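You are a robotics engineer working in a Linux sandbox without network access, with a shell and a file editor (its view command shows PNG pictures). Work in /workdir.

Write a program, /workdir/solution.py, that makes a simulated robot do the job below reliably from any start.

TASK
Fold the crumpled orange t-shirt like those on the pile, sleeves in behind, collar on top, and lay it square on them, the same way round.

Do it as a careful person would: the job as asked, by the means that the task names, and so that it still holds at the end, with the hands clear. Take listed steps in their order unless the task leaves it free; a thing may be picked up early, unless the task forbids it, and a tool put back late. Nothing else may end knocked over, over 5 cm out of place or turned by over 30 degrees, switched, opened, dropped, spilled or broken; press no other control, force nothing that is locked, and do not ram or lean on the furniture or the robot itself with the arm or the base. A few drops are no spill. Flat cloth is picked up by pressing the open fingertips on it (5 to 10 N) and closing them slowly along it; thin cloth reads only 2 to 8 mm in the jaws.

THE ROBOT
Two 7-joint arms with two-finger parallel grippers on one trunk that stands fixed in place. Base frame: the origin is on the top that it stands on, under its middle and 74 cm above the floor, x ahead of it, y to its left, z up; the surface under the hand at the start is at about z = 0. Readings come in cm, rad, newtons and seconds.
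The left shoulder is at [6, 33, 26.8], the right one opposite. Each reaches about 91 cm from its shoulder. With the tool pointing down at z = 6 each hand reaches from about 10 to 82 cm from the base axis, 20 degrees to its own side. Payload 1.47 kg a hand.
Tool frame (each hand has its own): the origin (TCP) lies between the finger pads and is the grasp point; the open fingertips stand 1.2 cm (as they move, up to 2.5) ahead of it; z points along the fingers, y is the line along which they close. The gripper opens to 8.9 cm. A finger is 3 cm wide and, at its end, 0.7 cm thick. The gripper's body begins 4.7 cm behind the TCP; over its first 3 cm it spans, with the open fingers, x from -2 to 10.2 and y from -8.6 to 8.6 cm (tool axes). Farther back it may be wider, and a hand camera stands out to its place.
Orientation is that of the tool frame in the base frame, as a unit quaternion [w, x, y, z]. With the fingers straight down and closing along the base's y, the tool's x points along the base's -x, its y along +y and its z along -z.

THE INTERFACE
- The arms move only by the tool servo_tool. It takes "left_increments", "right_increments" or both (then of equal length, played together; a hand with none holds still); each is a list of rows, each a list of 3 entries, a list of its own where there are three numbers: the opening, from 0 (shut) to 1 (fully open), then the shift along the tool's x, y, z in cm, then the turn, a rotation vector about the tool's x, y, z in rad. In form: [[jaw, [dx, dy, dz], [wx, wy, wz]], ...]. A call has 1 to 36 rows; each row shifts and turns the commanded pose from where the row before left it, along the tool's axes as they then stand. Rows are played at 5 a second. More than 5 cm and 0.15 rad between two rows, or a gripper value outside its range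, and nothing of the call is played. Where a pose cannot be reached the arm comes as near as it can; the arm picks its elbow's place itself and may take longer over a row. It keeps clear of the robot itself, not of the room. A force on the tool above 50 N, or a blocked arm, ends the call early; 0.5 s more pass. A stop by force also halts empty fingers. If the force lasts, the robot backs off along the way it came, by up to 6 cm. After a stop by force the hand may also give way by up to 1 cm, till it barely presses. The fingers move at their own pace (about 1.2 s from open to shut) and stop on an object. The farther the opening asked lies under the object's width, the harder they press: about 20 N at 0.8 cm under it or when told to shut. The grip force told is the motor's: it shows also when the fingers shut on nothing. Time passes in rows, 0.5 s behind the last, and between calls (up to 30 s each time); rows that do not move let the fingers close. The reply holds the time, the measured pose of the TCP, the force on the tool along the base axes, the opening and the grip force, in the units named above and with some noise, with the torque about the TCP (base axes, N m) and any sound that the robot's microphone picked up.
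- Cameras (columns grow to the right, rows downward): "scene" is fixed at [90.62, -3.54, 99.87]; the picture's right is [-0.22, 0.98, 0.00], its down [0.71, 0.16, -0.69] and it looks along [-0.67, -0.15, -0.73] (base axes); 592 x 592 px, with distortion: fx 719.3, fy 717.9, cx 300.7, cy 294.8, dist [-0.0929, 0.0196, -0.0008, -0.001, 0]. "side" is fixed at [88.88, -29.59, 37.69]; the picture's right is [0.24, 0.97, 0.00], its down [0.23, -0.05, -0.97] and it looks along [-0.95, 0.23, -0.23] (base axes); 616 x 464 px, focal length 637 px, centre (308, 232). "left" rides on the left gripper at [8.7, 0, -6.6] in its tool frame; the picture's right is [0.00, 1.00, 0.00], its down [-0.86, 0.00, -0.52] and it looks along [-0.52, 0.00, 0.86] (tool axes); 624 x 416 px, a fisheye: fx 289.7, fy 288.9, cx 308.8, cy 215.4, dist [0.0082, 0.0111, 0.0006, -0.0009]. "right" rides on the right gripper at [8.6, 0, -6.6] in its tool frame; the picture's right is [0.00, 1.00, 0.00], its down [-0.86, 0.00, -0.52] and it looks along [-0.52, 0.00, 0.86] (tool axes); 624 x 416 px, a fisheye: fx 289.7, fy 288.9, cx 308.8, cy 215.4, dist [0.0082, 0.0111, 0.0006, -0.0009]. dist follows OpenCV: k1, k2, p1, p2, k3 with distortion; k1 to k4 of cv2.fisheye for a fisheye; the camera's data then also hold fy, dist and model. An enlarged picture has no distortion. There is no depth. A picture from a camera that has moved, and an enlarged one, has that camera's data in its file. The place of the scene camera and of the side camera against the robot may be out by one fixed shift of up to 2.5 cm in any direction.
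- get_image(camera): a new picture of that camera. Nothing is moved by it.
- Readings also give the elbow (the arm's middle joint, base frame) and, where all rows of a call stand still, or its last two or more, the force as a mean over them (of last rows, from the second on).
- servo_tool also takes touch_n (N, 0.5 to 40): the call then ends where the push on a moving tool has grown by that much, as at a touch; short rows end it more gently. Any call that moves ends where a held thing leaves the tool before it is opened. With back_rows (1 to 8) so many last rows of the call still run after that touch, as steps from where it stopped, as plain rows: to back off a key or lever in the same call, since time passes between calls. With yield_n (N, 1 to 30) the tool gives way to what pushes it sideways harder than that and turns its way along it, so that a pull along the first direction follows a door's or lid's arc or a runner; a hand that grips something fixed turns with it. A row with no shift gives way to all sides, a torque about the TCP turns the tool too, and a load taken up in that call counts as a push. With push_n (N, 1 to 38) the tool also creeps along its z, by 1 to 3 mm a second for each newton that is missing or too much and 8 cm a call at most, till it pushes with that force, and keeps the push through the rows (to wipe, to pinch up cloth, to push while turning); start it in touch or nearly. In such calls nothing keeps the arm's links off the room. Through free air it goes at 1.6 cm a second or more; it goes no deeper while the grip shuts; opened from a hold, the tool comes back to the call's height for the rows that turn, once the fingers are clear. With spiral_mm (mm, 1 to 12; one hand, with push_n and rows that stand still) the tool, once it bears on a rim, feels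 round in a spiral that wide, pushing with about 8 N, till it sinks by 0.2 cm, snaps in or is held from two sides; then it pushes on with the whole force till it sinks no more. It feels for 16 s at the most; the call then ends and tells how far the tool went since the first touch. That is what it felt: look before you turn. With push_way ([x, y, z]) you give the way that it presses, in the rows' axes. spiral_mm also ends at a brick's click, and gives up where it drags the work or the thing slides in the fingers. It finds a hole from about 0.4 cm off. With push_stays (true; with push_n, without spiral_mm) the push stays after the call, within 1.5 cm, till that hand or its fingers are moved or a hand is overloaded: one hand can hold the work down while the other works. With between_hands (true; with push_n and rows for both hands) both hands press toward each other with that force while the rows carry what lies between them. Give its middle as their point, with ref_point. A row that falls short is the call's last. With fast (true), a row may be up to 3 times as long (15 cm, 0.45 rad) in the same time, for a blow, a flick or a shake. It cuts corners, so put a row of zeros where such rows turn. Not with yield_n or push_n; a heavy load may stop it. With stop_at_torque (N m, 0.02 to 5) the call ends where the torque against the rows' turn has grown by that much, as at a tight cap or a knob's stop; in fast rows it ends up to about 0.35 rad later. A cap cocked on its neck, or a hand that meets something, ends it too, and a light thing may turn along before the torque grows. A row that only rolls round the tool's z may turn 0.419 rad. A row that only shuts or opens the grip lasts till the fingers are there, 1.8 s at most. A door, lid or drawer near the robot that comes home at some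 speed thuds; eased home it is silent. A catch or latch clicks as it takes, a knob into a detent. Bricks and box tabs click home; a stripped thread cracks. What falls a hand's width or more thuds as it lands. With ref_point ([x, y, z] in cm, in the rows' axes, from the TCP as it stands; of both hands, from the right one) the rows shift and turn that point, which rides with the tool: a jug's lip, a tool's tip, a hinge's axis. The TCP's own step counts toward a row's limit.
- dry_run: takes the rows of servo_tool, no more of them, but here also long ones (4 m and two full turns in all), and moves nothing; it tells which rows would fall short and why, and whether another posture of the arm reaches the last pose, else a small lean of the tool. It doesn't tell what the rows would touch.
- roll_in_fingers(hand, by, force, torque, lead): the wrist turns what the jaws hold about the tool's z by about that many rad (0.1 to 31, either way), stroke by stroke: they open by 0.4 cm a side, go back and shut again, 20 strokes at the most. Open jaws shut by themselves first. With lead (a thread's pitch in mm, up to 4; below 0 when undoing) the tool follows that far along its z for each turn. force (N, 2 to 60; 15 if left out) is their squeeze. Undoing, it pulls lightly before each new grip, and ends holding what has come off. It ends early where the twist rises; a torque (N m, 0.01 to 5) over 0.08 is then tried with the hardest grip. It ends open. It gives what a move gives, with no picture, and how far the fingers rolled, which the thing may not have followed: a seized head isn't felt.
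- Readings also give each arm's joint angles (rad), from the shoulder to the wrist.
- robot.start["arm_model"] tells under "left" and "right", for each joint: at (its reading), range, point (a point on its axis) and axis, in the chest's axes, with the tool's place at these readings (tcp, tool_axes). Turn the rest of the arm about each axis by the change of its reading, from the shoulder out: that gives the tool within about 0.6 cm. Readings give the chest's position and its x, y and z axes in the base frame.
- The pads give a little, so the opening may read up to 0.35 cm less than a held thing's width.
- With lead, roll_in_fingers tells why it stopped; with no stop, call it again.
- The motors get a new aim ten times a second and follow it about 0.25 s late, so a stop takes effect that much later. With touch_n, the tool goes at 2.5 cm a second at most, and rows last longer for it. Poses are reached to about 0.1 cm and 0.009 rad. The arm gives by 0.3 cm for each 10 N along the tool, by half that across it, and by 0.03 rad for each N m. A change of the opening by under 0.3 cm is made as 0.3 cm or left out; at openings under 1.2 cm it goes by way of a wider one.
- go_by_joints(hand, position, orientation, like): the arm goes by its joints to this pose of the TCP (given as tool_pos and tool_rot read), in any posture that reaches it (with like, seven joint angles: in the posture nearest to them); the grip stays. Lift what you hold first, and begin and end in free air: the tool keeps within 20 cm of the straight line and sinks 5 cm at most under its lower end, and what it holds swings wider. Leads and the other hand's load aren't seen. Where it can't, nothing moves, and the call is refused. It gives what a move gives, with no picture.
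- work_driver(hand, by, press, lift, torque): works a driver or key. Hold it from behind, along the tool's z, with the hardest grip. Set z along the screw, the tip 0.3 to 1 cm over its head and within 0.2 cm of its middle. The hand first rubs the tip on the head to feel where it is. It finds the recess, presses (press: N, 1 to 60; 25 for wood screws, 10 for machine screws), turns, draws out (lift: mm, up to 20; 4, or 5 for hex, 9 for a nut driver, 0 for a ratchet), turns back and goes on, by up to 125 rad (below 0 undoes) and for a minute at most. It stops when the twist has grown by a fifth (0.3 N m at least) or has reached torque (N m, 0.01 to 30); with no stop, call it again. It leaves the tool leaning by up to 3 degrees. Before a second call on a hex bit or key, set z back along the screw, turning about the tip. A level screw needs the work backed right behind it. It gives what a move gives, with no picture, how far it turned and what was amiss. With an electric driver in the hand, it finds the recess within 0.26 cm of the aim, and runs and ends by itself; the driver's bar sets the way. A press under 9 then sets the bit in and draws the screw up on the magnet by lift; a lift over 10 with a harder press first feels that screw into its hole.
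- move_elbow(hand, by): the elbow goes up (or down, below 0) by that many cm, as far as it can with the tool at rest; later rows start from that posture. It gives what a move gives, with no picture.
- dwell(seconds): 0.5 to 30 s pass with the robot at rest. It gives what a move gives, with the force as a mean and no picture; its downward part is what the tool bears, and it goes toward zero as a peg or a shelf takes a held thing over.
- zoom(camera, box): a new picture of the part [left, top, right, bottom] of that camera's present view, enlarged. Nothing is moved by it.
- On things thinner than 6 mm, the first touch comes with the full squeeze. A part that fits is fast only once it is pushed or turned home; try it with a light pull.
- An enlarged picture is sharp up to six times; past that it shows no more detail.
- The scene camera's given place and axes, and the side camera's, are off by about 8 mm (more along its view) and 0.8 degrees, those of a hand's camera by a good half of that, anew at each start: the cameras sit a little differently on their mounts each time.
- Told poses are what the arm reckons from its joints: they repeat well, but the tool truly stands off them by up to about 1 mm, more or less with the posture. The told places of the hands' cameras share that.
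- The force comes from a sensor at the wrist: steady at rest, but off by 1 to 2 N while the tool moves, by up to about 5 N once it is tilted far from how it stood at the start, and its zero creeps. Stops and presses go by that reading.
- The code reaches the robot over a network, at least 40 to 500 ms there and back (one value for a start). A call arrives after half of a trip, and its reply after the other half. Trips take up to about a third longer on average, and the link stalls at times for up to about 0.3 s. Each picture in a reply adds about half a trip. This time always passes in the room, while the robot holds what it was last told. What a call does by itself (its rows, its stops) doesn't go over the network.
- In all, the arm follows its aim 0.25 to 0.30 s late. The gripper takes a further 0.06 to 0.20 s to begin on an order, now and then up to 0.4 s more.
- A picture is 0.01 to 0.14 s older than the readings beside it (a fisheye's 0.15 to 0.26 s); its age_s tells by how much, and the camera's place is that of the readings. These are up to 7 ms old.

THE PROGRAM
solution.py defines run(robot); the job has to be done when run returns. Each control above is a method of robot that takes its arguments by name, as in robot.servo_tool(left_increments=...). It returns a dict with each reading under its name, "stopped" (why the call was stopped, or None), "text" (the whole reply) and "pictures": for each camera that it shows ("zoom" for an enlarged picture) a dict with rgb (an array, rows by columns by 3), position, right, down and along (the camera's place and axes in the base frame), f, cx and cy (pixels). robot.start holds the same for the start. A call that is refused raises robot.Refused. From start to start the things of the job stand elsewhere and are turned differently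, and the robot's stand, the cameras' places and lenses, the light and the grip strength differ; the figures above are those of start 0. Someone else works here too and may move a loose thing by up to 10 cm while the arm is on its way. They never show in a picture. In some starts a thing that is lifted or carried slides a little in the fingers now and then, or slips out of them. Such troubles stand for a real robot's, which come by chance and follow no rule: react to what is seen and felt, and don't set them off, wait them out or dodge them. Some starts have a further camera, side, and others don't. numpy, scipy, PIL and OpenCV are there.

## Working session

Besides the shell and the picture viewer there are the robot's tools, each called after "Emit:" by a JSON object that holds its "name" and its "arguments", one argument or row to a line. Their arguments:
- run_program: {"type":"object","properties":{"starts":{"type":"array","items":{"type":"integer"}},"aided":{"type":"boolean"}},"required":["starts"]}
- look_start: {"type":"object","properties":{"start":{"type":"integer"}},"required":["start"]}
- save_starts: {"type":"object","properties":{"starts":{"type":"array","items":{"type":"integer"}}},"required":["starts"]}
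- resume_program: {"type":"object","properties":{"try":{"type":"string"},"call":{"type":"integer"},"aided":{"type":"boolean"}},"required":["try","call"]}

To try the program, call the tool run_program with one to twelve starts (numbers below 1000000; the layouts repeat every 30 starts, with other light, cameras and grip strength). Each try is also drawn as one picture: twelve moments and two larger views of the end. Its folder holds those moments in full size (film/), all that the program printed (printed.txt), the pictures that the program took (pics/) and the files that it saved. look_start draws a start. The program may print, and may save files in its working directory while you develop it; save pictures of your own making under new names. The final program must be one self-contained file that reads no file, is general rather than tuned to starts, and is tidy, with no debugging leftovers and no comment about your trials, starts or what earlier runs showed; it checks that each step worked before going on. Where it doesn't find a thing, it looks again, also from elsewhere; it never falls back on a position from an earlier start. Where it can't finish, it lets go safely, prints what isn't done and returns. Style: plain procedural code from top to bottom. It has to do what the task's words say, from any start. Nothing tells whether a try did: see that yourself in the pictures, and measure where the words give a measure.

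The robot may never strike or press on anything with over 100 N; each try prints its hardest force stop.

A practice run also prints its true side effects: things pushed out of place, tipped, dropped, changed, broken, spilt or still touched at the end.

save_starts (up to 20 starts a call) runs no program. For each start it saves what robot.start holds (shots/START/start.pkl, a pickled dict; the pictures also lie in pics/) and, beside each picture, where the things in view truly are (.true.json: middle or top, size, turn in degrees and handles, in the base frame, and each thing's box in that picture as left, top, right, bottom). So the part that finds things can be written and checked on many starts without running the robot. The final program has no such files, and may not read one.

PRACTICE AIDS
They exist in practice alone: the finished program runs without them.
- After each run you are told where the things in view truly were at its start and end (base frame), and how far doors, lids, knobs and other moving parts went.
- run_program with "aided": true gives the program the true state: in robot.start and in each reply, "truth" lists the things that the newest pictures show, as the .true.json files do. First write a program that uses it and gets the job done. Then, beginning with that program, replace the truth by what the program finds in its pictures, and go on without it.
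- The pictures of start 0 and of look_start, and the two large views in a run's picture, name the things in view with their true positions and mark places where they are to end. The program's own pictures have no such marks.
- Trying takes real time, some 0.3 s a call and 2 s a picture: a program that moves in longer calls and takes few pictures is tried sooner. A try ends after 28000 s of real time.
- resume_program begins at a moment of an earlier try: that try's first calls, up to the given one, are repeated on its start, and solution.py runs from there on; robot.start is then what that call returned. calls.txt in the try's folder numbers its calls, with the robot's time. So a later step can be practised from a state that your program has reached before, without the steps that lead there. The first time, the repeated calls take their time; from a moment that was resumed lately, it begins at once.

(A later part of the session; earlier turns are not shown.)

```bash
cd /workdir; cat dev/p3_hands.py
```

```text
LOOK = {"left": np.array([36, 15, 43.5, 0, 16, 0, 1.0]), "right": np.array([36, -15, 43.5, 360, 16, 0, 1.0])}
PARK = {"left": np.array([36, 42, 34, 20, 0, 0, 1.0]), "right": np.array([36, -42, 34, 340, 0, 0, 1.0])}
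LOOK_POSTURE = [0.45, -0.1, 0, 1.45, 0.1, 2.0, -2.66]
LEAN_CHANGES = np.mgrid[-50:51:5, -50:51:5].reshape(2, -1).T
# How far the entries of a route's corner may be changed to make room.
FIXED, LEANING, FREE = (0,) * 7, (0, 0, 0, 0, 15, 15, 0), (8, 8, 4, 50, 25, 25, 0)


def upward(leans):
    """The direction from the fingertips to the wrist."""
    angles = np.radians(np.linalg.norm(leans, axis=-1, keepdims=True))
    return np.concatenate([np.radians(leans) * np.sinc(angles / np.pi), np.cos(angles)], -1)


def easy_lean(hand, tips, lean):
    """The lean nearest to the wanted one that keeps the wrist within reach and off foot, mast and board."""
    leans = np.asarray(lean, float) + LEAN_CHANGES
    wrists = tips + 28.5 * upward(leans)
    reach = wrists - W["arm"][hand]["points"][0]
    strains = [25 - np.hypot(reach[:, 0], reach[:, 1]), np.linalg.norm(reach, axis=1) - 67,
               13 - np.hypot(wrists[:, 0] + 3, wrists[:, 1]), wrists[:, 0] + 10 - W["walls"][1],
               np.linalg.norm(leans, axis=1) - 55]
    return leans[np.argmin(np.linalg.norm(LEAN_CHANGES, axis=1) + 20 * np.maximum(strains, 0).sum(0))]


def raised(pose, by):
    return changed(pose, z=pose[2] + by)


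def grip_at(edge, inward, opening, height=0.0, margin=0.5):
    """A pinch across an edge: the outer finger comes down just inside it, the inner one stays put in closing."""
    return {"start": edge + (margin + opening / 2) * inward, "end": edge + (margin + opening) * inward,
            "way": inward, "opening": opening, "height": height}


def grip_round(place, way, opening):
    """A pinch that closes evenly on a place."""
    return {"start": place, "end": place, "way": way, "opening": opening, "height": 0.3}


def swivelled(grip, angle):
    """The same pinch with its closing direction turned."""
    way = heading(bearing(grip["way"]) + angle)
    return dict(grip, way=way, end=grip["start"] + np.linalg.norm(grip["end"] - grip["start"]) * way)


def station_poses(hand, stations, yaw):
    """Poses with shut jaws for stations [x, y, z, turn from the yaw, wanted lean x, lean y]."""
    return [np.r_[s[:3], yaw + s[3], easy_lean(hand, s[:3], s[4:]), 0] for s in np.array(stations, float)]


def grip_routes(hand, grip, stations):
    """Ways to come down on a grip, shut the jaws and take the cloth through the stations."""
    carried, options = np.array(station_poses(hand, stations, 0)), []
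    for yaw in (bearing(grip["way"]) - 90) % 180 + np.array([-180, 0, 180, 360]):
        if abs(yaw - bearing(grip["start"] - foot(hand)) - 180) > 200:
            continue
        tilt = np.zeros((1, 4 + len(carried), 7))
        tilt[0, 1:4, 4:6] = 10 * heading(yaw)
        ways = np.concatenate([leeway(FREE, LEANING, FIXED, FIXED, *[LEANING] * len(carried)), tilt])
        lean = easy_lean(hand, np.r_[grip["start"], 0], grip.get("lean", (0, 0))) @ heading(yaw) * heading(yaw)
        down = np.r_[grip["start"], grip["height"] + 0.8, yaw, lean, grip["opening"] / FULL_OPENING]
        over, shut = raised(down, 9), changed(down, xy=grip["end"], jaw=0)
        between = (pose_of(hand) + over) / 2
        between[:2] += 0.3 * np.asarray(grip.get("lean", 0))
        for cost, via in ((0, between), (0.1, changed(between, xy=(36, 22 * SIDE[hand]), z=32, yaw=yaw, lean=0))):
            options.append((np.vstack([via, over, down, shut, carried + [0, 0, 0, yaw, 0, 0, 0]]), ways,
                            cost + lean @ lean / 600))
    return options


def aside_routes(hand, count):
    """Ways for a hand that has nothing to do: staying where it is, or going out of the way."""
    return [([pose] * count, leeway(*[FIXED] * count), cost) for pose, cost in ((pose_of(hand), 0), (PARK[hand], 0.1))]


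def plan(grips, stations, cost=0.0):
    """The best routes for the hands that have a grip; a hand with none keeps out of the way."""
    count = 4 + len(next(iter(stations.values())))
    chosen = choose({hand: grip_routes(hand, grips[hand], stations[hand]) if hand in grips
                     else aside_routes(hand, count) for hand in HANDS})
    log("  plan %s room %.1f cost %.1f" % (list(grips), chosen["room"], chosen["cost"] + cost), chosen["explain"], "tilts", [int(np.hypot(*chosen["routes"][h][2, 4:6])) for h in grips])  #DEV
    return dict(chosen, grips=grips, cost=chosen["cost"] + cost)


def best_plan(tries):
    """The cheapest plan that leaves room, out of tries (cost, grips, stations), or None. Missed grips cost extra."""
    best = None
    tries = [(cost + 3 * sum(hand in grips and np.linalg.norm(grips[hand]["start"] - place) < 3
                             for hand, place in W["missed"]), grips, stations) for cost, grips, stations in tries]
    for cost, grips, stations in sorted(tries, key=lambda each: each[0])[:20]:
        if best and best["cost"] < cost + 1.5:
            break
        chosen = plan(grips, stations, cost)
        if chosen["room"] > 0.3 and (best is None or chosen["cost"] < best["cost"]):
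            best = chosen
    return best


def plan_on(stations):
    """Routes that take the hands, as they stand, through further stations."""
    chosen = choose({hand: [(station_poses(hand, stations[hand], pose_of(hand)[3]),
                             leeway(*[LEANING] * len(stations[hand])), 0)] for hand in HANDS})
    log("  plan on %.1f" % chosen["room"], chosen["explain"])  #DEV
    return chosen


def holding(hand):
    return W["jaw"][hand] < 0.05 and W["now"][hand + "_finger_gap"] > 0.13


def come_down(routes, hands):
    """Sets the open fingertips just over the cloth. False if they don't get there."""
    corner = {hand: 1.5 * np.sin(np.radians(np.hypot(*routes[hand][2, 4:6]))) for hand in hands}
    return (move({hand: routes[hand][:2] for hand in HANDS}, step=9, turn=16, fast=True) and
            move({hand: [raised(routes[hand][2], corner[hand] + by) for by in (1.5, 0)] for hand in hands}, step=4))


def pinch(chosen):
    """Presses the open fingertips on the cloth and closes them along it. True if all the hands have cloth."""
    routes, hands = chosen["routes"], list(chosen["grips"])
    W["slipped"] = False
    if come_down(routes, hands):
        move({hand: pose_of(hand) for hand in hands}, rows=3, push_n=7)
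        closing = {}
        for hand in hands:
            down, shut = pose_of(hand), routes[hand][3]
            shares = np.linspace(0, 1 - 1.4 / FULL_OPENING / routes[hand][2][6], P["closing"] + 1)[1:]
            shift = np.r_[(shut - routes[hand][2])[:2], 0, 0, 0, 0, -down[6]]
            closing[hand] = [down + share * shift + [0.01 * k, 0, 0, 0, 0, 0, 0]
                             for k, share in enumerate(np.r_[shares, 1, 1, 1], 1)]
        move(closing, push_n=7)
    empty = [(hand, chosen["grips"][hand]["start"]) for hand in hands if not holding(hand)]
    W["missed"] = W["missed"] + empty if empty else []
    return not empty


def carry(chosen, first, last=None, **pace):
    """Takes the cloth through some of the plan's stations."""
    return move({hand: chosen["routes"][hand][4:][first:last] for hand in chosen["grips"]}, **pace)


def let_go(wipes):
    """Opens the jaws of some hands and lifts them off the cloth, each stroking its edge flat along a vector."""
    options, steps = {}, ((0.2, 0), (0.45, 0), (0.7, 0.1), (0.9, 0.5), (1, 1.8), (1, 4.5), (1, 8))
    for hand in HANDS:
        here = changed(pose_of(hand), jaw=max(W["jaw"][hand], P["release"]))
        route = [here + np.r_[share * np.asarray(wipes.get(hand, (0, 0))), rise, 0, 0, 0, 0] for share, rise in steps]
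        ways = np.zeros((2, len(steps), 7))
        ways[0, :, 4] = ways[1, :, 5] = [0, 0, 0, 3, 6, 10, 15]
        options[hand] = [(route, ways, 0)] if hand in wipes else aside_routes(hand, len(steps))[:1]
    chosen = choose(options)
    log("  plan release %.1f" % chosen["room"], chosen["explain"])  #DEV
    move({hand: chosen["routes"][hand] for hand in wipes})


def go_look():
    """Brings both hands to where their cameras overlook the table."""
    for _ in range(3):
        options = {}
        for hand in HANDS:
            here, goal, side = pose_of(hand), LOOK[hand], SIDE[hand]
            middle = (here + goal) / 2
            firsts = [changed((3 * here + goal) / 4, z=max(here[2], 18)), changed(here, xy=(36, 20 * side), z=24, lean=0),
                      changed(here, xy=(30, 52 * side), z=26, lean=0)]
            seconds = [middle, changed(middle, xy=(36, 20 * side), z=32), changed(goal, xy=(36, 35 * side), z=30)]
            options[hand] = [([a, b, goal], leeway(FREE, FREE, FIXED), 0.1 * (i + j))
                             for i, a in enumerate(firsts) for j, b in enumerate(seconds)]
        chosen = choose(options)
        log("  back %.1f" % chosen["room"], chosen["explain"])  #DEV
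        if move(chosen["routes"], step=9, turn=18, fast=True):
            break
    for hand in HANDS:
        if abs(joints(hand)[2]) > 0.25 or np.linalg.norm(pose_of(hand) - LOOK[hand]) > 6:
            turn = orientation(LOOK[hand])[0]
            try:
                W["now"] = W["robot"].go_by_joints(
                    hand=hand, position=(LOOK[hand][:3] - turn.apply(FINGERTIPS)).tolist(),
                    orientation=np.roll(turn.as_quat(), 1).tolist(), like=LOOK_POSTURE)
            except W["robot"].Refused:
                pass


def look():
    go_look()
    return [top_view(take_picture(hand), 0.5) for hand in HANDS]


def look_at_pile(near):
    """Takes two pictures from above a place and measures the pile there; None if there is none."""
    hand, other = HANDS if near[1] > 0 else HANDS[::-1]
    options = []
    for yaw in range(-60, 421, 30):
        way = heading(yaw)
        a, b = (np.r_[near + 6 * way + k * normal(way), 37, yaw, 16 * way, 1] for k in (6, -6))
        via = changed((pose_of(hand) + a) / 2, xy=(36, 0.8 * near[1]))
        options.append(([via, a, b], leeway(FREE, FIXED, FIXED), abs(yaw - pose_of(hand)[3]) / 200))
    chosen = choose({hand: options, other: aside_routes(other, 3)})
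    log("  pile look %.1f" % chosen["room"], chosen["explain"], chosen["routes"][hand][1].round())  #DEV
    pictures = []
    for legs in (slice(0, 2), slice(2, 3)):
        routes = {each: chosen["routes"][each][legs] for each in HANDS}
        if chosen["room"] < 0 or not move(routes, step=9, turn=18, fast=True):
            return None
        W["now"] = W["robot"].dwell(seconds=0.5)
        pictures.append(take_picture(hand))
    pile = measure_pile(pictures, near)
    log("pile", pile)  #DEV
    keep("pile", show(top_view(pictures[0], pile["top"] if pile else 4)[0], near))  #DEV
    return pile
```

```bash
cd /workdir; cat dev/p4_steps.py
```

```text
def begin(robot):
    """Notes the robot's state and turns the hands toward the table, well back from anything ahead."""
    W.update(robot=robot, now=robot.start, walls=[-18, 200], things=np.array([[200, 0, 0, 1.0]]))
    W.update(held=[], missed=[], turned=None, hem_holds=0, stage="open")
    W["jaw"] = {hand: min(1.0, robot.start[hand + "_finger_gap"] / FULL_OPENING) for hand in HANDS}
    learn_arms(robot.start)
    move({"left": changed(pose_of("left"), xy=(36, 16), z=33, jaw=1),
          "right": changed(pose_of("right"), xy=(36, min(-22, pose_of("right")[1])), z=33, jaw=1)}, step=9, fast=True)
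    move({hand: changed(pose_of(hand), yaw=LOOK[hand][3]) for hand in HANDS}, step=14, turn=24, fast=True)


def note_things(pile, clutter):
    """Keeps the pile and the clutter in mind, as obstacles and as the bounds of the room for folding."""
    W["pile"], W["clutter"] = pile, clutter
    stack = [np.r_[pile["middle"] + a * pile["along"] + b * normal(pile["along"]), 0, pile["top"]]
             for a in (-8, 0, 8) for b in (-7, 0, 7)]
    W["things"] = np.array(stack + [np.r_[place, z, 3.5] for place in clutter for z in (4, 11)])
    y, radius = W["things"][:, 1], W["things"][:, 3] + 0.5 + 0.3 * W["things"][:, 2]
    W["span"] = (y + radius)[y < 0].max(initial=-45), (y - radius)[y > 0].min(initial=45)


def survey():
    """Finds the end of the table, the clutter and the pile. False if there is no pile to be seen."""
    views = look()
    W["end"], W["board"] = find_table_end(views)
    W["walls"] = [-200, W["end"]] if W["board"] else [-18, 200]
    log("end", W["end"], W["board"])  #DEV
    cloth = np.any([orange(view) & seen for view, seen in views], 0) & (PLACES[..., 0] < W["end"] - 1)
    places = sorted((PLACES[part].mean(0) for part in blobs(cloth, 40)), key=lambda place: -abs(place[1]))
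    for place in places + [np.array(spot, float) for spot in ((30, 38), (30, -38), (5, -58), (5, 58))]:
        pile = look_at_pile(place)
        if pile and np.linalg.norm(pile["middle"] - place) > 9:
            pile = look_at_pile(pile["middle"])
        if pile:
            note_things(dict(pile, **pile["rough"], top=pile["top"] + 1), find_clutter(views))
            return True
        go_look()
    return False


def middle_for(width):
    """The y nearest to the robot's middle at which something that wide lies clear of the pile and the clutter."""
    low, high = W["span"][0] + width / 2, W["span"][1] - width / 2
    return min(max(0, low), high) if W["pile"]["middle"][1] > 0 else max(min(0, high), low)


def out_of_bounds(place):
    """How far a place lies past where the fingers can press on the table."""
    return max(0.0, place[0] - W["end"] + (3.0 if W["board"] else 1.0))


def draw_out(cloth, corners):
    """Lifts the shirt by its most jutting corner so that it hangs free, and lays it out lengthwise."""
    x, high = min(W["end"] - 15, 37), min(W["span"][1] - 5, 17)
    spots = [(6 * share - 0.8 * np.linalg.norm(tip - cloth["middle"]), tip + 3.2 * inward, inward)
             for tip, inward, share in corners] + [(0, cloth["middle"], np.array([1.0, 0]))]
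    tries = []
    for cost, place, inward in spots:
        for hand, start, end in (("right", high, -38), ("left", -28, high)):
            for k, turn in enumerate((0, 45, -45, 90)):
                grip = grip_round(place, heading(bearing(inward) + turn), 5)
                stations = [[*(place + 4 * unit([x - place[0], 0])), 13, 0, 0, 0], [x, start, 56, 0, 0, 0],
                            [x - 1, (start + end) / 2, 28, 0, 0, 0], [x - 2, end, 2, 0, 0, 0]]
                tries.append((4 * cost + 0.2 * k + 2 * (hand == "left"), {hand: grip}, {hand: stations}))
    chosen = best_plan(tries)
    if chosen:
        if pinch(chosen) and carry(chosen, 0, 2):
            log("hanging", truth_now())  #DEV
            carry(chosen, 2)
        W["held"] = [pose_of(hand)[:2] for hand in chosen["grips"]]
        let_go(dict.fromkeys(chosen["grips"], (0, 0)))
    return chosen is not None


def level_stations(path, width, turn=0.0):
    """Stations for two level hands `width` apart, whose middle follows a path of (x, y, z, turn, wanted lean x)."""
    return {hand: [[*((x, y) + SIDE[hand] * width / 2 * heading(90 + angle)), z, turn + angle, lean, 0]
                   for x, y, z, angle, lean in path] for hand in HANDS}


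def lifting_try(cost, grips, top):
    """A try at lifting the cloth by two grips, which turn about their middle till they are level at the top."""
    left, right = (grips[hand]["end"] for hand in HANDS)
    turn, width = (90 - bearing(left - right) + 180) % 360 - 180, 0.96 * np.linalg.norm(left - right) - 1
    path = [(*((left + right) / 2 * (1 - share) + share * np.array(top[:2])), height * top[2], (turned - 1) * turn, lean)
            for share, turned, height, lean in ((0.12, 0.08, 0.25, 0), (0.55, 0.55, 0.65, 0), (1, 1, 1, -15))]
    return cost + max(abs(turn) - 100, 0) / 8, grips, level_stations(path, width, turn)


def hang_up(chosen):
    """Lifts the cloth and draws the hands apart until it is taut. Gives their distance, or None without a hold."""
    if not (pinch(chosen) and carry(chosen, 0)):
        let_go(dict.fromkeys(HANDS, (0, 0)))
        return None
    step = np.array([0, (54 - pose_of("left")[1] + pose_of("right")[1]) / 2, 0, 0, 0, 0, 0])
    if not W["slipped"] and step[1] > 0:
        move({hand: pose_of(hand) + SIDE[hand] * step for hand in HANDS}, step=0.5, touch_n=2.5)
    log("stretched", pose_of("left")[1] - pose_of("right")[1], truth_now())  #DEV
    return pose_of("left")[1] - pose_of("right")[1]


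def lay_down(routes, wipe=(0, 0), **pace):
    move(routes, **pace)
    W["held"] = [pose_of(hand)[:2] for hand in HANDS]
    let_go(dict.fromkeys(HANDS, wipe))


def lay_short(width):
    """Lays down what hangs between the hands so that its lower part lies flat, and all of it within reach."""
    y = middle_for(width + 4)
    near = max(16, 6 + np.sqrt(max(20 ** 2 - max(33 - abs(y) - width / 2, 0) ** 2, 0)))
    far = min(W["end"] - (4.5 if W["board"] else 1), near + 33)
    path = [(far, y, 35, 0, -15), (near + 3, y, 38 - far + near, 0, 0), (near, y, 2, 0, 10)]
    lay_down(plan_on(level_stations(path, width - 1.2))["routes"])


def hang_by_corners(corners):
    """Hangs the shirt by a corner that was held last and the one that hung lowest, and lays it down again."""
    held = np.linspace(W["held"][0], W["held"][-1], 30)
    away = [np.linalg.norm(held - tip, axis=1).min() for tip, _, _ in corners]
    tries = []
    for i, (a, a_inward, a_share) in enumerate(corners):
        for k, (b, b_inward, b_share) in enumerate(corners):
            apart = np.linalg.norm(a - b)
            worth = max(away[i], away[k]) - min(away[i], away[k]) / 2 + 0.15 * apart - 40 * (a_share + b_share)
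            top = (min(W["end"] - 6, 46), middle_for(apart + 4), 47)
            for turn in (0, 45, -45) if apart > 18 else ():
                way = heading(bearing(a - b) + 90 + turn)
                grips = {"left": grip_round(a + 2.6 * a_inward, way, 4.5), "right": grip_round(b + 2.6 * b_inward, way, 4.5)}
                tries.append(lifting_try(abs(turn) / 60 - worth, grips, top))
    chosen = best_plan(tries)
    width = chosen and hang_up(chosen)
    if width:
        lay_short(width)
    return chosen is not None


def hem_grips(cloth, left, right, opening, height=0.0, margin=0.5):
    """Ways to pinch a hem just inside its two corners, square to it or aslant, as (cost, grips)."""
    along, grips = way_into(cloth, left, right), {}
    for hand, corner in zip(HANDS, (left, right)):
        out = SIDE[hand] * unit(left - right)
        inside = corner + 4 * along - 4 * out
        place = inside + (min(edge_along(cloth["depth"], inside, out), 6) - 1.9) * out
        edge = place - min(edge_along(cloth["depth"], place, -along), 7) * along
        farther = out_of_bounds(edge + margin * along) / max(-along[0], 0.2)
        if value_at(cloth["depth"], [inside])[0] < 0.3 or farther > 3.5:
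            return []
        grips[hand] = grip_at(edge, along, opening, height, margin + farther)
    inward = np.sign(normal(along) @ (right - left))
    return [(slant / 30, {hand: swivelled(grips[hand], SIDE[hand] * inward * slant) for hand in HANDS})
            for slant in (0, 30, 55)]


def long_path():
    """The path of the hem's middle that lays the whole shirt out toward the robot."""
    top = np.array([W["end"] - 2.5 if W["board"] else W["end"] + 4, middle_for(SLEEVE_SPAN)])
    top[0] = min(top[0], 58)
    hem = np.array([max(top[0] - 44, P["hem x"]), 0.3 * top[1]])
    angle = bearing(top - hem)
    return [(*top, 43, angle, -15), (*(0.38 * top + 0.62 * hem), 17.5, angle, 0), (*hem, 2, angle, 0)]


def print_shows():
    """Whether the hands' cameras see the print on the part of the shirt that lies on the table already."""
    ahead = (PLACES[..., 0] > pose_of("left")[0]) & (np.abs(PLACES[..., 1]) < 16)
    views = [top_view(take_picture(hand), 0.5) for hand in HANDS]
    for view, seen in views: keep("face", show(view * seen[..., None])[100:350, 175:465])  #DEV
    areas = [(white_holes(view, orange(view) & seen) & ahead).sum() * CELL ** 2 for view, seen in views]
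    log("face", areas, truth_now())  #DEV
    return max(areas) > 15


def turn_about(width, way):
    """Puts the hem down sideways, so that the hands can change corners. False if there is no room for that.

    `way` is the x of the direction in which the shirt lay from its hem when it was gripped, as the hands stand now."""
    x, plans = min(W["end"] - (7 if W["board"] else 4), 49) - width / 2, []
    for sign, y in ((1, 2), (-1, -6)):
        turn = -90 * sign * np.sign(way)
        path = [(x + 4, 0, 40, 0, 0), (x + 2, y - 7 * sign, 47, turn / 2, 0), (x, y - 13 * sign, 40, turn, 0),
                (x, y - 12 * sign, 14, turn, 0), (x, y, 2, turn, 0)]
        plans.append(dict(plan_on(level_stations(path, width - 1.2)), sign=sign))
    chosen = min(plans, key=lambda each: each["cost"] - 0.5 * each["sign"])
    if chosen["room"] > 0.3:
        lay_down(chosen["routes"])
        out, ahead = unit(W["held"][1] - W["held"][0]), np.array([0, chosen["sign"]])
        W["turned"] = (W["held"][1] + 2 * out + ahead, W["held"][0] - 2 * out + ahead)
    return chosen["room"] > 0.3


def hang_by_hem(cloth, pairs):
    """Hangs the shirt by the corners of its hem and lays it out flat, if that brings its back on top.

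    Each pair is (cost, the left hand's corner, the right hand's corner)."""
    path = long_path()
    top = (min(path[0][0], W["end"] - 1), path[0][1], 50)
    chosen = best_plan([lifting_try(cost + more, grips, top) for cost, left, right in pairs
                        for more, grips in hem_grips(cloth, left, right, P["hem"])])
    width = chosen and hang_up(chosen)
    if width and (W["slipped"] or abs(width - 32) > 3.5):
        lay_short(width)
    elif width:
        W["hem_holds"] += 1
        routes = plan_on(level_stations(path, width - 0.6))["routes"]
        move({hand: routes[hand][:2] for hand in HANDS}, step=4)
        left, right = (chosen["grips"][hand] for hand in HANDS)
        if not (print_shows() and turn_about(width, -left["way"] @ normal(left["end"] - right["end"]))):
            lay_down({hand: routes[hand][2:] for hand in HANDS}, step=3)
    return chosen is not None


def hem_pairs(cloth, hems):
    """The ways to take the likely hems; those that should bring the shirt's back on top cost less."""
    pairs = []
    for misfit, a, b in hems:
        for left, right in ((a, b), (b, a)):
            flips = way_into(cloth, a, b) @ normal(left - right) > 0
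            wrong = cloth["print"] > 70 and not flips or cloth["print"] < 45 and cloth["area"] > 1000 and flips
            pairs.append((4 * misfit + 4 * wrong, left, right))
    return pairs


def open_further(cloth, corners, hems):
    """Takes the next step toward a shirt that lies flat on its front."""
    turned, W["turned"] = W["turned"], None
    if turned and hang_by_hem(cloth, [(0, *turned)]):
        return
    if W["hem_holds"] < 4 and hang_by_hem(cloth, hem_pairs(cloth, hems)):
        return
    W["hem_holds"] = 0
    corners = [corner for corner in corners if not out_of_bounds(corner[0] + 2 * corner[1])]
    if not W["held"] or box_of(cloth["mask"])["length"] < 32 or not hang_by_corners(corners):
        draw_out(cloth, corners)


def fold(holds, line, way, drop, wipe, lift=0.0):
    """Folds the cloth over a line, given by a place on it and the way across it, by one of the holds (cost, grips).

    With a lift, the hands first rise that far, which draws the rest of the cloth along toward them."""
    tries = []
    for cost, grips in holds:
        stations = {}
        for hand, grip in grips.items():
            reach, start = (line - grip["end"]) @ way, grip["end"] - P["slide"] * lift * way
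            stations[hand] = [[*(start + ahead * reach * way), 0.6 * drop + up * reach, 0, *(ahead / 2 * P["lean"] * way)]
                              for ahead, up in ((0.25, 0.55), (0.9, 0.8), (1.6, 0.55))]
            stations[hand].append([*(start + (2 * reach - 0.4 * drop) * way), drop, 0, *(P["lean"] * way)])
            if lift:
                stations[hand][0] = [*grip["end"], lift, 0, 0, 0]
        tries.append((cost, grips, stations))
    chosen = best_plan(tries)
    if chosen:
        if pinch(chosen):
            carry(chosen, 0, step=3)
        let_go(dict.fromkeys(HANDS, wipe * way))
    return chosen is not None


def fold_side(cloth, shirt, sign, at_hem, at_collar):
    """Folds one side in with its sleeve, over a line that lies so far from the middle at the hem and at the collar."""
    along, across = shirt["along"], sign * normal(shirt["along"])
    points = PLACES[cloth["mask"]]
    tip = points[np.argmax(points @ (across + 0.1 * along))]
    sleeve = tip - 4 * across - 0.8 * along
    hem = shirt["hem"] + (shirt["half"] - 4) * across + 4 * along
    hem = hem - (edge_along(cloth["depth"], hem, -along) - 2.0) * along
    grips = [grip_at(place + edge_along(cloth["depth"], place, across) * across, -across, opening)
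             for place, opening in ((sleeve, P["sleeve"]), (hem, P["corner"]))]
    holds = [(0, dict(zip(hands, grips))) for hands in (HANDS[::sign], HANDS[::-sign])]
    return fold(holds, shirt["hem"] + at_hem * across, -sign * normal(unit(shirt["length"] * along + (at_collar - at_hem) * across)), P["drop"], P["wipe"])


def first_fold(cloth, shirt):
    """How far from the middle the left side's fold runs at the hem and at the collar; None unless it is neat."""
    across, along = normal(shirt["along"]), shirt["along"]
    shirt["hem"] = shirt["hem"] + (extent(cloth, shirt["hem"], along) - shirt["length"]) * along
    shirt["hem"] = shirt["hem"] - (np.median(side_edges(cloth, shirt, -1, BODY_ROWS)) - shirt["half"]) * across
    rows = np.arange(3, shirt["length"] - 5, 2)
    edges = side_edges(cloth, shirt, 1, rows)
    line = np.polyfit(rows, edges, 1)
    ends = np.polyval(line, [0, shirt["length"]])
    log("  first fold", ends.round(1), edges.round(1).tolist(), side_edges(cloth, shirt, -1, BODY_ROWS).round(1).tolist())  #DEV
    straight = np.abs(np.polyval(line, rows) - edges).max() < 1.3 * P["lax"]
    return ends if straight and np.abs(ends - FOLDED[0] / 2).max() < 2.5 * P["lax"] else None


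def fold_in_half(cloth, strip):
    """Folds the strip's collar half onto its hem half."""
    way = -strip["along"]
    end, out = strip["middle"] - strip["length"] / 2 * way, strip["width"] / 2 * normal(way) * np.sign(way[0])
    holds = [(P["half cost"][k], grips) for k, (_, grips) in enumerate(hem_grips(cloth, end + out, end - out, P["half"], 0.3, P["half margin"]))]
    return fold(holds, end + P["collar half"] * way, way, P["half drop"], P["half wipe"], P["lift"])


def moving_tries(cloth, packet, fold_at, along, level):
    """Tries at taking the folded shirt by the ends of its fold and laying it on a level, with the fold at a place."""
    edge = packet["middle"] - edge_along(cloth["depth"], packet["middle"], -packet["along"]) * packet["along"]
    sign, least = np.sign(along[0]), (bearing(along) - bearing(packet["along"]) + 180) % 360 - 180
    out, last, tries = sign * packet["width"] / 2 * normal(packet["along"]), bearing(sign * along), []
    free, end = FOLDED[1] - P["inset"], fold_at + P["inset"] * along
    for k, (_, grips) in enumerate(hem_grips(cloth, edge + out, edge - out, P["packet"], 0.8, P["packet margin"])):
        left, right = (grips[hand]["end"] for hand in HANDS)
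        start, width = (left + right) / 2, np.linalg.norm(left - right) + P["taut"]
        hang, over = start + 0.4 * free * packet["along"], end + (free + P["over"]) * along
        hang[0] = max(hang[0], 27)
        for turn in (least, least - 360 * np.sign(least))[:1 + (abs(least) > 120)]:
            first, high = last - turn, level + free + 10
            path = [(*(start + 0.1 * free * packet["along"]), 0.55 * free, first, 0), (*hang, high - 3, first + 0.1 * turn, 0),
                    (32, 0.75 * hang[1] + 0.25 * over[1], high, first + 0.7 * turn, 0), (*over, high - 2, last, 0),
                    (*over, level + free + 1, last, 0), (*(end + 0.85 * free * along), level + 2 + 0.8 * free, last, 0),
                    (*(end + 0.4 * free * along), level + 2.5 + 0.4 * free, last, 0), (*end, level + 3, last, 0)]
            stations = level_stations(path, width, -first)
            if abs(first) > 110:  # the arms cross, so one wrist leans toward the robot and the other away
                leans = {hand: -30 * SIDE[hand] * np.sign(first) * np.array([1, 0]) for hand in HANDS}
                grips = {hand: dict(grips[hand], lean=leans[hand]) for hand in HANDS}
                for hand in HANDS:
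                    stations[hand][0][4:] = stations[hand][1][4:] = leans[hand]
            tries.append((P["packet cost"][k] + abs(turn) / 180, grips, stations))
    return tries


def put_on_pile(cloth, packet):
    """Lays the folded shirt on the pile and strokes its corners out. False if it can't be taken."""
    pile, packet = W["pile"], dict(packet, along=-packet["along"])
    fold_at = pile["middle"] - pile["length"] / 2 * pile["along"]
    chosen = best_plan(moving_tries(cloth, packet, fold_at, pile["along"], pile["top"]))
    if chosen is None:
        return False
    if pinch(chosen) and carry(chosen, 0, 4, step=4):
        log("over pile", truth_now())  #DEV
        if carry(chosen, 4, step=2.5):
            move({hand: raised(pose_of(hand), -2) for hand in HANDS}, step=0.5, touch_n=2)
            log("on pile", truth_now())  #DEV
    turned = {hand: pose_of(hand)[3] - chosen["routes"][hand][3][3] for hand in HANDS}
    let_go({hand: -P["packet wipe"] * heading(bearing(chosen["grips"][hand]["way"]) + turned[hand]) for hand in HANDS})
    return True


def place_in_reach(pile):
    """Where to slide a pile that lies beside an arm, so that the other arm reaches it too; None if it does already."""
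    side, ahead = np.sign(pile["middle"][1]), min(29, W["end"] - 26) - pile["middle"][0]
    if abs(pile["middle"][1]) < 44 or ahead < 3:
        return None
    for angle in (20, 15, 10, 5, 0):
        shift = ahead * np.array([1, -side * np.tan(np.radians(angle))])
        passing = foot(HANDS[int(side < 0)]) - np.linspace(0, 1, 12)[:, None] * shift
        if beyond_box(pile, passing).min() > 7.5:
            break
    return pile["middle"] + shift


def slide_pile(goal):
    """Pushes the pile's lowest shirt with two open fingers, which takes the whole pile to a place."""
    pile = W["pile"]
    hand, other = HANDS if pile["middle"][1] > 0 else HANDS[::-1]
    shift = goal - pile["middle"]
    way = max((heading(bearing(pile["along"]) + turn) for turn in (0, 90, 180, 270)), key=lambda each: each @ shift)
    half = (pile["length"] if abs(way @ pile["along"]) > 0.7 else pile["width"]) / 2
    touch = pile["middle"] - half / (way @ shift) * (shift - 0.3 * (shift @ normal(way)) * normal(way)) - 1.4 * way
    options = []
    for yaw in bearing(way) % 180 + np.array([-180, 0, 180, 360]):
        down = np.r_[touch - 3 * way, 1.0, yaw, -P["push lean"] * way, 0.9]
        pushed = changed(down, xy=touch + shift)
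        via = changed((pose_of(hand) + down) / 2, z=28)
        options.append(([via, raised(down, 14), down, changed(down, xy=touch), pushed, changed(down, xy=touch + shift - 2.5 * way),
                         changed(down, xy=touch + shift - 2.5 * way, z=14)],
                        leeway(FREE, LEANING, *[FIXED] * 4, LEANING), abs(yaw - pose_of(hand)[3]) / 200))
    things, W["things"] = W["things"], np.vstack([W["things"][9:], [200, 0, 0, 1]])
    chosen = choose({hand: options, other: aside_routes(other, 7)})
    log("  plan slide %.1f" % chosen["room"], chosen["explain"], chosen["routes"][hand][2].round())  #DEV
    W["things"], routes = things, chosen["routes"]
    if chosen["room"] < 0 or not move({each: routes[each][:2] for each in HANDS}, step=9, turn=18, fast=True):
        return False
    pushed = move({hand: routes[hand][2]}, step=3) and move({hand: routes[hand][3:5]}, step=1.2)
    here = pose_of(hand)
    move({hand: [here + pose - routes[hand][4] for pose in routes[hand][5:]]})
    return pushed


def fits(box, width, length):
    return abs(box["width"] - width) < 2.2 * P["lax"] and abs(box["length"] - length) < 2.2 * P["lax"] and box["fill"] > 0.85


def next_step(cloth):
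    """Checks what the last step has left, and takes the step that follows from it. True once the shirt is put away."""
    stage, shirt = W["stage"], W.get("shirt")
    box = box_of(cloth["mask"], shirt and shirt["along"])
    if stage == "halved" and (fits(box, FOLDED[0], FOLDED[1] - 2) or P.get("force") and box["length"] < 30):
        if P.get("pile look", 1):  #DEV
          pile = look_at_pile(W["pile"]["middle"])
          if pile:
            note_things(pile, W["clutter"])
          go_look()
        put_on_pile(cloth, box)
        look_at_pile(W["pile"]["middle"])
        return True
    if stage in ("both sides", "halved") and fits(box, FOLDED[0], shirt["length"]) and fold_in_half(cloth, box):
        W["stage"] = "halved"
        return False
    ends = first_fold(cloth, shirt) if stage in ("one side", "both sides") and box["width"] > 28 else None
    if ends is not None:
        at_collar = np.clip(ends[1], FOLDED[0] - ends[1] - 0.5, FOLDED[0] - ends[1] + 1)
        if fold_side(cloth, shirt, -1, at_collar - P["taper"], at_collar):
            W["stage"] = "both sides"
            return False
    if stage != "open" and P.get("strict", 1) and cloth["area"] < 1340:  #DEV
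        return True  #DEV
    corners = find_corners(cloth)
    hems = [hem for hem in find_hems(cloth, corners) if hem[0] < 2.5]
    log("  hems", [(round(m, 1), a.round().tolist(), b.round().tolist()) for m, a, b in find_hems(cloth, corners)[:2]], "corners", [(t.round().tolist(), round(s, 2)) for t, _, s in corners])  #DEV
    W["stage"] = "open"
    W["shirt"] = measure_flat(cloth, *hems[0][1:]) if hems and (cloth["print"] < 6 or P.get("any face")) else None
    if W["shirt"] and fold_side(cloth, W["shirt"], 1, FOLDED[0] / 2 + 0.2 - P["taper"], FOLDED[0] / 2 + 0.2):
        W.update(stage="one side", held=[], hem_holds=0)
    else:
        open_further(cloth, corners, hems)
    return False


def run(robot):
    if not dev_setup(robot):  #DEV
      begin(Counting(robot))
      if not survey():
        print("Not done: the pile of folded shirts was not found.")
        return
    for _ in range(P["steps"]):
        views = look()
        cloth = find_cloth(views)
        dev_look(views, cloth)  #DEV
        if cloth and next_step(cloth):
            break
    if P.get("end look", 1):  #DEV
      go_look()
      dev_end()  #DEV
```

```bash
cd /workdir; ls runs | tr '\n' ' '; echo; cat runs/014_start27/log.txt | cut -c1-200 | head -70; cat dev/synth.py; cat dev/fake.py; cat /tmp/q.py
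```

```text
003_start0 004_start0 004_start27 004_start28 004_start3 005_start12 006_start0 006_start10 006_start19 006_start2 006_start20 006_start21 006_start23 006_start27 006_start3 006_start6 006_start7 006_start8 007_start0 007_start12 007_start13 007_start14 007_start20 007_start23 007_start27 007_start3 007_start4 007_start5 007_start6 007_start7 008_start27 009_start27 010_start27 011_start27 012_start27 013_start27 014_start27 
[195.2    4]   back 5.0 it0 bend 0.0 
[196.9    7]     l [36.0, 15.0, 43.5, -0.3, 16.0, -0.0] g8.87 F[-0.1, -0.4, 0.0] r [36.1, -15.0, 43.5, 359.9, 16.1, 0.1] g8.84 F[0.1, 0.3, 0.1]
[196.9   11] LOOK 1 both_sides area 861 print 14 call 90 {'middle': [29.74, -1.3], 'along': [1.0, 0.07], 'width': 22.15, 'length': 43.67, 'fill': 0.89} {'own_corners': [[12.4, 1.2, 2.4], [10.7, -7.5, 
[196.9   11]   plan ['left', 'right'] room 2.6 cost 1.7 it3 bend 8.0  tilts [11, 14]
[201.9   15]     l [46.8, 9.0, 10.1, 149.1, -7.3, 2.3] g3.16 F[0.1, 0.6, -0.1] r [47.8, -8.7, 10.1, 219.1, -10.4, -5.4] g3.19 F[-0.1, 0.2, -0.1]
[203.5   22]     l [46.9, 9.1, 1.5, 149.0, -10.1, 6.0] g3.16 F[0.2, 0.6, 0.1] r [48.0, -8.7, 1.5, 219.0, -11.6, -9.0] g3.19 F[-0.3, 0.2, 0.5]
[205.1   34]     l [47.1, 8.9, 0.7, 148.9, -10.1, 6.1] g3.19 F[-0.5, 0.9, 2.5] r [48.2, -8.5, 0.8, 219.0, -11.5, -9.1] g3.19 F[-0.8, 0.0, 2.4]
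[207.3   60]     l [46.5, 7.6, 0.7, 148.7, -10.3, 6.3] g0.49 F[0.2, 1.2, 6.9] r [47.5, -7.2, 0.7, 218.8, -11.7, -9.0] g0.41 F[-1.0, -0.5, 7.0]
[212.6  142]     l [21.7, 6.0, 3.2, 148.6, -21.7, 6.8] g0.41 F[0.5, 0.9, 0.4] r [22.8, -9.2, 3.2, 219.0, -10.2, -6.9] g0.41 F[0.1, -0.2, 0.8]
[212.6  142]   plan release 2.1 it4 bend 0.7 Rjoints 2.1@2
[215.1  165]     l [19.2, 5.9, 11.2, 148.8, -21.7, 6.4] g4.00 F[0.4, 0.9, -0.3] r [20.2, -9.5, 11.2, 219.0, 0.3, 0.1] g4.00 F[0.3, 0.3, -0.2]
[215.1  165]   back 3.2 it0 bend 0.0 
[218.8  173]     l [36.0, 14.9, 43.6, 0.1, 16.0, 0.0] g8.87 F[0.0, -0.4, -0.1] r [36.0, -14.8, 43.5, 359.9, 16.0, 0.3] g8.87 F[0.4, 0.0, 0.1]
[223.5  184] LOOK 2 halved area 415 print 0 call 101 {'middle': [25.61, -1.48], 'along': [-0.1, 0.99], 'width': 20.31, 'length': 23.33, 'fill': 0.88} {'own_corners': [[19.1, 1.0, 1.5], [17.7, -6.9, 1.
[223.5  184]   plan ['left', 'right'] room 2.7 cost 1.3 it2 bend 2.0  tilts [8, 8]
[227.4  187]     l [20.2, 6.6, 10.3, 31.1, 7.3, 3.6] g3.60 F[0.1, -0.5, 0.0] r [21.8, -10.9, 10.5, 341.3, 7.9, -2.8] g3.57 F[0.2, 0.1, 0.1]
[229.2  200]     l [20.1, 6.4, 1.7, 30.8, 7.2, 4.9] g3.60 F[-0.4, 0.0, 3.3] r [22.0, -11.0, 1.6, 340.9, 8.1, -2.9] g3.57 F[-0.1, -0.3, 1.3]
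[230.8  217]     l [20.1, 6.3, 1.6, 30.8, 7.1, 4.9] g3.65 F[0.0, 0.0, 4.4] r [21.9, -11.0, 1.2, 340.8, 8.1, -3.0] g3.57 F[0.5, -0.6, 3.1]
[233.0  249]     l [21.1, 4.8, 1.5, 30.9, 7.2, 4.9] g0.64 F[-1.1, 1.3, 6.7] r [22.5, -9.2, 1.2, 340.6, 7.9, -2.7] g0.84 F[-1.0, -1.2, 7.8]
[238.3  291]     l [41.7, 39.8, 21.2, 27.1, 0.0, -0.6] g0.61 F[-0.2, -0.3, -0.5] r [42.1, 25.0, 21.3, 337.1, -4.7, -8.1] g0.81 F[0.0, 0.2, -0.1]
[238.3  296] over pile {'own_corners': [[36.0, 21.3, 4.8], [40.2, 16.4, 1.5], [39.7, 25.0, 11.7], [37.5, 33.3, 12.0]], 'neck': [46.7, 32.3, 18.7], 'top_z': 23.9, 'lies_open': 0.21, 'centre': [42.0, 28
[242.1  324]     l [26.7, 39.1, 7.1, 27.0, 8.1, 2.4] g0.61 F[0.3, -0.2, 0.0] r [27.3, 24.6, 7.1, 337.0, 1.6, -4.7] g0.81 F[-0.1, 0.3, 0.5]
[244.1  347]     l [26.7, 39.1, 5.4, 27.0, 8.2, 2.3] g0.61 F[-0.6, -0.3, 1.7] r [27.3, 24.6, 5.4, 337.0, 1.7, -4.7] g0.84 F[0.0, -0.1, 1.2]
[244.1  347]     !! stopped in row 4 (left hand): the force on the tool changed by as much as was asked; the commanded pose now lies on the row's line, as far along as th
[244.1  353] on pile {'own_corners': [[34.1, 20.6, 5.1], [40.1, 16.4, 1.6], [33.7, 25.6, 5.5], [32.7, 34.4, 4.2]], 'neck': [32.1, 31.4, 6.9], 'top_z': 8.6, 'lies_open': 0.26, 'centre': [34.7, 28.2, 4.
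[244.1  353]   plan release 2.7 it1 bend 0.1 
[247.9  381]     l [25.4, 41.9, 13.3, 26.6, 12.3, 2.4] g4.00 F[-0.1, -0.3, -0.2] r [26.1, 21.8, 13.4, 337.0, 1.7, -4.7] g4.03 F[-0.3, 0.1, 0.2]
[247.9  381]   pile look 3.5 it0 bend 0.0  [33. 40. 37. 30. 14.  8.  1.]
[251.1  384]     l [33.1, 40.2, 37.0, 30.0, 14.0, 8.3] g8.87 F[-0.7, -0.4, -0.1] r [35.9, -42.0, 34.0, 340.0, -0.1, -0.1] g8.87 F[0.1, 0.3, 0.5]
[255.6  392]     l [39.0, 29.9, 37.0, 30.1, 13.5, 8.0] g8.87 F[-0.4, -0.4, -0.1] r [36.1, -42.1, 34.0, 340.0, -0.1, -0.1] g8.87 F[0.3, 0.6, 0.2]
[257.0  395] pile None
import sys,os,time,numpy as np,cv2
sys.path.insert(0,'/workdir/dev'); import fake
os.makedirs('/tmp/f',exist_ok=True); os.chdir('/tmp/f')
LAY={'A32':(0,50.8,False,(30.7,32.1),None),'A42':(13,50.8,False,(30.7,42.1),None),'B53':(5,53.7,True,(4.3,-57.1),(17.5,26.75)),'B58':(4,58.3,True,(9.3,-52.1),(22.7,30.5)),'B63':(6,63.6,True,(14.3,-57.1),(28.5,25.5)),'B63b':(19,63.6,True,(14.3,-52.1),(28.7,31.7))}
def layout(sid):
    s=sid%30; return 'B53' if s in(5,12) else 'B58' if s in (4,11,17,22) else 'B63' if s in (6,9,18,19,20,25) else 'A42' if s in (13,14,15,16,24,26,29) else 'A32'
def setup(name,quiet=False):
    G=fake.load(); W=G['W']; sid,end,board,pile,bk=LAY[name]
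    G['log']=(lambda *a: print('     ',*a) if (str(a[0]).startswith(('  plan','  back','  pile','  fl','  fi','  hems')) and not quiet and not (str(a[0]).startswith('  back') and float(a[0].split()[1])>2)) else None); G["keep"]=lambda *a:None; W["kept"]=0; G['truth_now']=lambda:''
    r=fake.Fake(G,sid); G['begin'](r); W['end']=end; W['board']=board; W['walls']=[-200,end] if board else [-18,200]
    cl=np.mgrid[bk[0]+3:47:6j,bk[1]+3:41:3j].reshape(2,-1).T if bk else np.zeros((0,2))
    G['note_things']({'middle':np.array(pile),'along':np.array([1.,0])*(1 if board else -1),'width':21.5,'length':24.4,'top':4.1},cl)
    G['go_look'](); return G,W,r
def cloth(G,poly):
    v=np.ones(G['MAP_SHAPE']+(3,),np.float32)
    cv2.fillPoly(v,[np.round((np.array(poly)-G['MAP_FROM'])/G['CELL'])[:,::-1].astype(np.int32)],(1,.48,.25))
    return G['find_cloth']([(v,np.ones(G['MAP_SHAPE'],bool))]*2)
H=[(16.4,3),(16.4,27.3),(19.5,26.2),(24.3,34.7),(15.2,41),(5.9,45.2)]
def shape(G,origin,along,left,right,v0=3):
    side=lambda f:H if not f else [(9.6+(v0-3)/35,v0),(10.8,43),(5.9,45.2)]
    pts=side(left)+[(0,43.3)]+[(-u,v) for u,v in side(right)[::-1]]
    return cloth(G,np.array(origin)+np.array(pts)@np.array([G['normal'](along),along],float))
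if __name__=='__main__':
  for name in sys.argv[2:] or LAY:
    G,W,r=setup(name); print(name,W['span']); what=sys.argv[1]; G['P']['strict']=0
    def t(label,f):
        t0=time.time(); a=W['now']['time']; r.worst=0; ok=f(); G['go_look'](); print('  ',label,ok,W['stage'],'cpu %.1f sim %.1f miss %.1f'%(time.time()-t0,W['now']['time']-a,r.worst))
    path=G['long_path'](); al=G['heading'](path[2][3]); o=np.array(path[2][:2])-3.5*al
    G['look_at_pile']=lambda p:None
    if 'f' in what:
        for k,c in enumerate((shape(G,o,al,0,0),shape(G,o,al,1,0),shape(G,o,al,1,1),shape(G,o+(43.2+8)*al,-al,1,1,21.6))): t('fold%d'%k,lambda:G['next_step'](c))
    if 'p' in what:
        home=W['pile']['middle']; goal=G['place_in_reach'](W['pile']); print(goal)
        if goal is not None:
            t('out',lambda:G['slide_pile'](goal)); G['note_things'](dict(W['pile'],middle=goal),W['clutter'])
        for sl in (4,9):
            c=shape(G,o+(43.2+sl)*al,-al,1,1,21.6); t('place%d'%sl,lambda:G['put_on_pile'](c,G['box_of'](c['mask'],al)))
        if goal is not None: t('back',lambda:G['slide_pile'](home))
    def hem(c,show):
        G['print_shows']=lambda:show; W['stage']='open'; W['hem_holds']=0
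        k=G['find_corners'](c); return G['open_further'](c,k,[h for h in G['find_hems'](c,k) if h[0]<2.5])
    if 'r' in what: t('relay',lambda:hem(shape(G,o,al,0,0),False))
    if 't' in what:
        y=G['middle_for'](54); e=min(W['end']-3,50)
        T=cloth(G,[(e,y-16.5),(e,y+16.5),(27,y+16.5),(23,y+26),(18,y+16),(18,y-16),(23,y-26),(27,y-16.5)])
        t('T',lambda:hem(T,False))
        for c0 in (T,shape(G,o,al,0,0)):
            t('turn',lambda:hem(c0,True)); a,b=W['turned']
            c=cloth(G,[a,b,b+[0,-22],a+[0,-22]]); t('repick',lambda:hem(c,False))
"""Kinematic stand-in for the robot, to shake out errors before a real try."""
import pickle, sys, json, os, numpy as np
from scipy.spatial.transform import Rotation as Rot
class Fake:
    class Refused(Exception): pass
    def __init__(s,G,sid):
        s.G=G; s.start=pickle.load(open(f'/workdir/shots/{sid}/start.pkl','rb'))
        s.start['truth']=json.load(open(f'/workdir/shots/{sid}/pics/000_scene.true.json'))['things']; s.now=dict(s.start); s.pics=None
    def servo_tool(s,**k):
        G=s.G; n=dict(s.now)
        if 'touch_n' in k:
            n_=int(np.clip(31.9-(G['pose_of']('left')[1]-G['pose_of']('right')[1]),2,5)); k={a:(b[:n_] if a.endswith('ments') else b) for a,b in k.items()}
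        for h in G['HANDS']:
            rows=k.get(h+'_increments')
            if not rows: continue
            assert len(rows)<=36
            p=np.array(n[h+'_tool_pos'],float); r=Rot.from_quat(np.roll(n[h+'_tool_rot'],-1)); path=[]
            for j,d,w in rows:
                f=3 if k.get('fast') else 1
                assert np.linalg.norm(d)<=5*f and np.linalg.norm(w)<=0.15*f+1e-9 and 0<=j<=1,(d,w,j)
                p=p+r.apply(d); r=r*Rot.from_rotvec(w)
                up=r.apply([0,0,-1]); lean=up[:2]/max(np.hypot(*up[:2]),1e-9)*np.degrees(np.arccos(np.clip(up[2],-1,1)))
                a=Rot.from_rotvec(np.radians([lean[1],-lean[0],0])).apply(r.apply([0,1,0]))
                path.append(np.r_[p+r.apply([0,0,2.45]),np.degrees(np.arctan2(-a[0],a[1])),lean,j])
            q,miss=G['follow'](h,np.array(n[h+'_joint angles']),np.array(path)[None])
            s.worst=max(getattr(s,'worst',0),miss.max()); n[h+'_joint angles']=q[0,-1].tolist(); n[h+'_tool_pos']=p.tolist(); n[h+'_tool_rot']=np.roll(r.as_quat(),1).tolist(); n[h+'_finger_gap']=max(0.35,8.88*j); T=len(rows)*0.2+0.7
        n['time']+=T; n['text']=''; n['stopped']='touch' if 'touch_n' in k else None; s.now=n; return n
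    def go_by_joints(s,hand,position,orientation,like):
        G=s.G; n=dict(s.now); q,_=G['follow'](hand,np.array(like,float),np.tile(G['LOOK'][hand],(1,4,1))); n[hand+'_joint angles']=q[0,-1].tolist(); n[hand+'_tool_pos']=position; n[hand+'_tool_rot']=orientation; s.now=n; return n
    def dwell(s,seconds): return s.now
    def get_image(s,camera):
        return dict(s.now,pictures=s.pics or s.start['pictures'],truth=s.start['truth'])
def load(path='/workdir/solution.py'):
    G={}; exec(compile(open(path).read(),path,'exec'),G); return G
import sys,numpy as np
sys.path.insert(0,'/workdir/dev'); from synth import *
np.set_printoptions(linewidth=200,suppress=True)
name=sys.argv[1]; G,W,r=setup(name); print(W['arm']['left']['range'].round(2).tolist())
path=G['long_path'](); al=G['heading'](path[2][3]); o=np.array(path[2][:2])-3.5*al
G['note_things'](dict(W['pile'],middle=np.array(eval(sys.argv[2]),float)),W['clutter'])
c=shape(G,o+(43.2+9)*al,-al,1,1,21.6)
G['note_reply']=lambda p=None:print('   >',*[f"{h[0]} {G['pose_of'](h).round().astype(int)} {G['joints'](h).round(1)}" for h in G['HANDS']])
G['put_on_pile'](c,G['box_of'](c['mask'],al)); G['go_look']()
```

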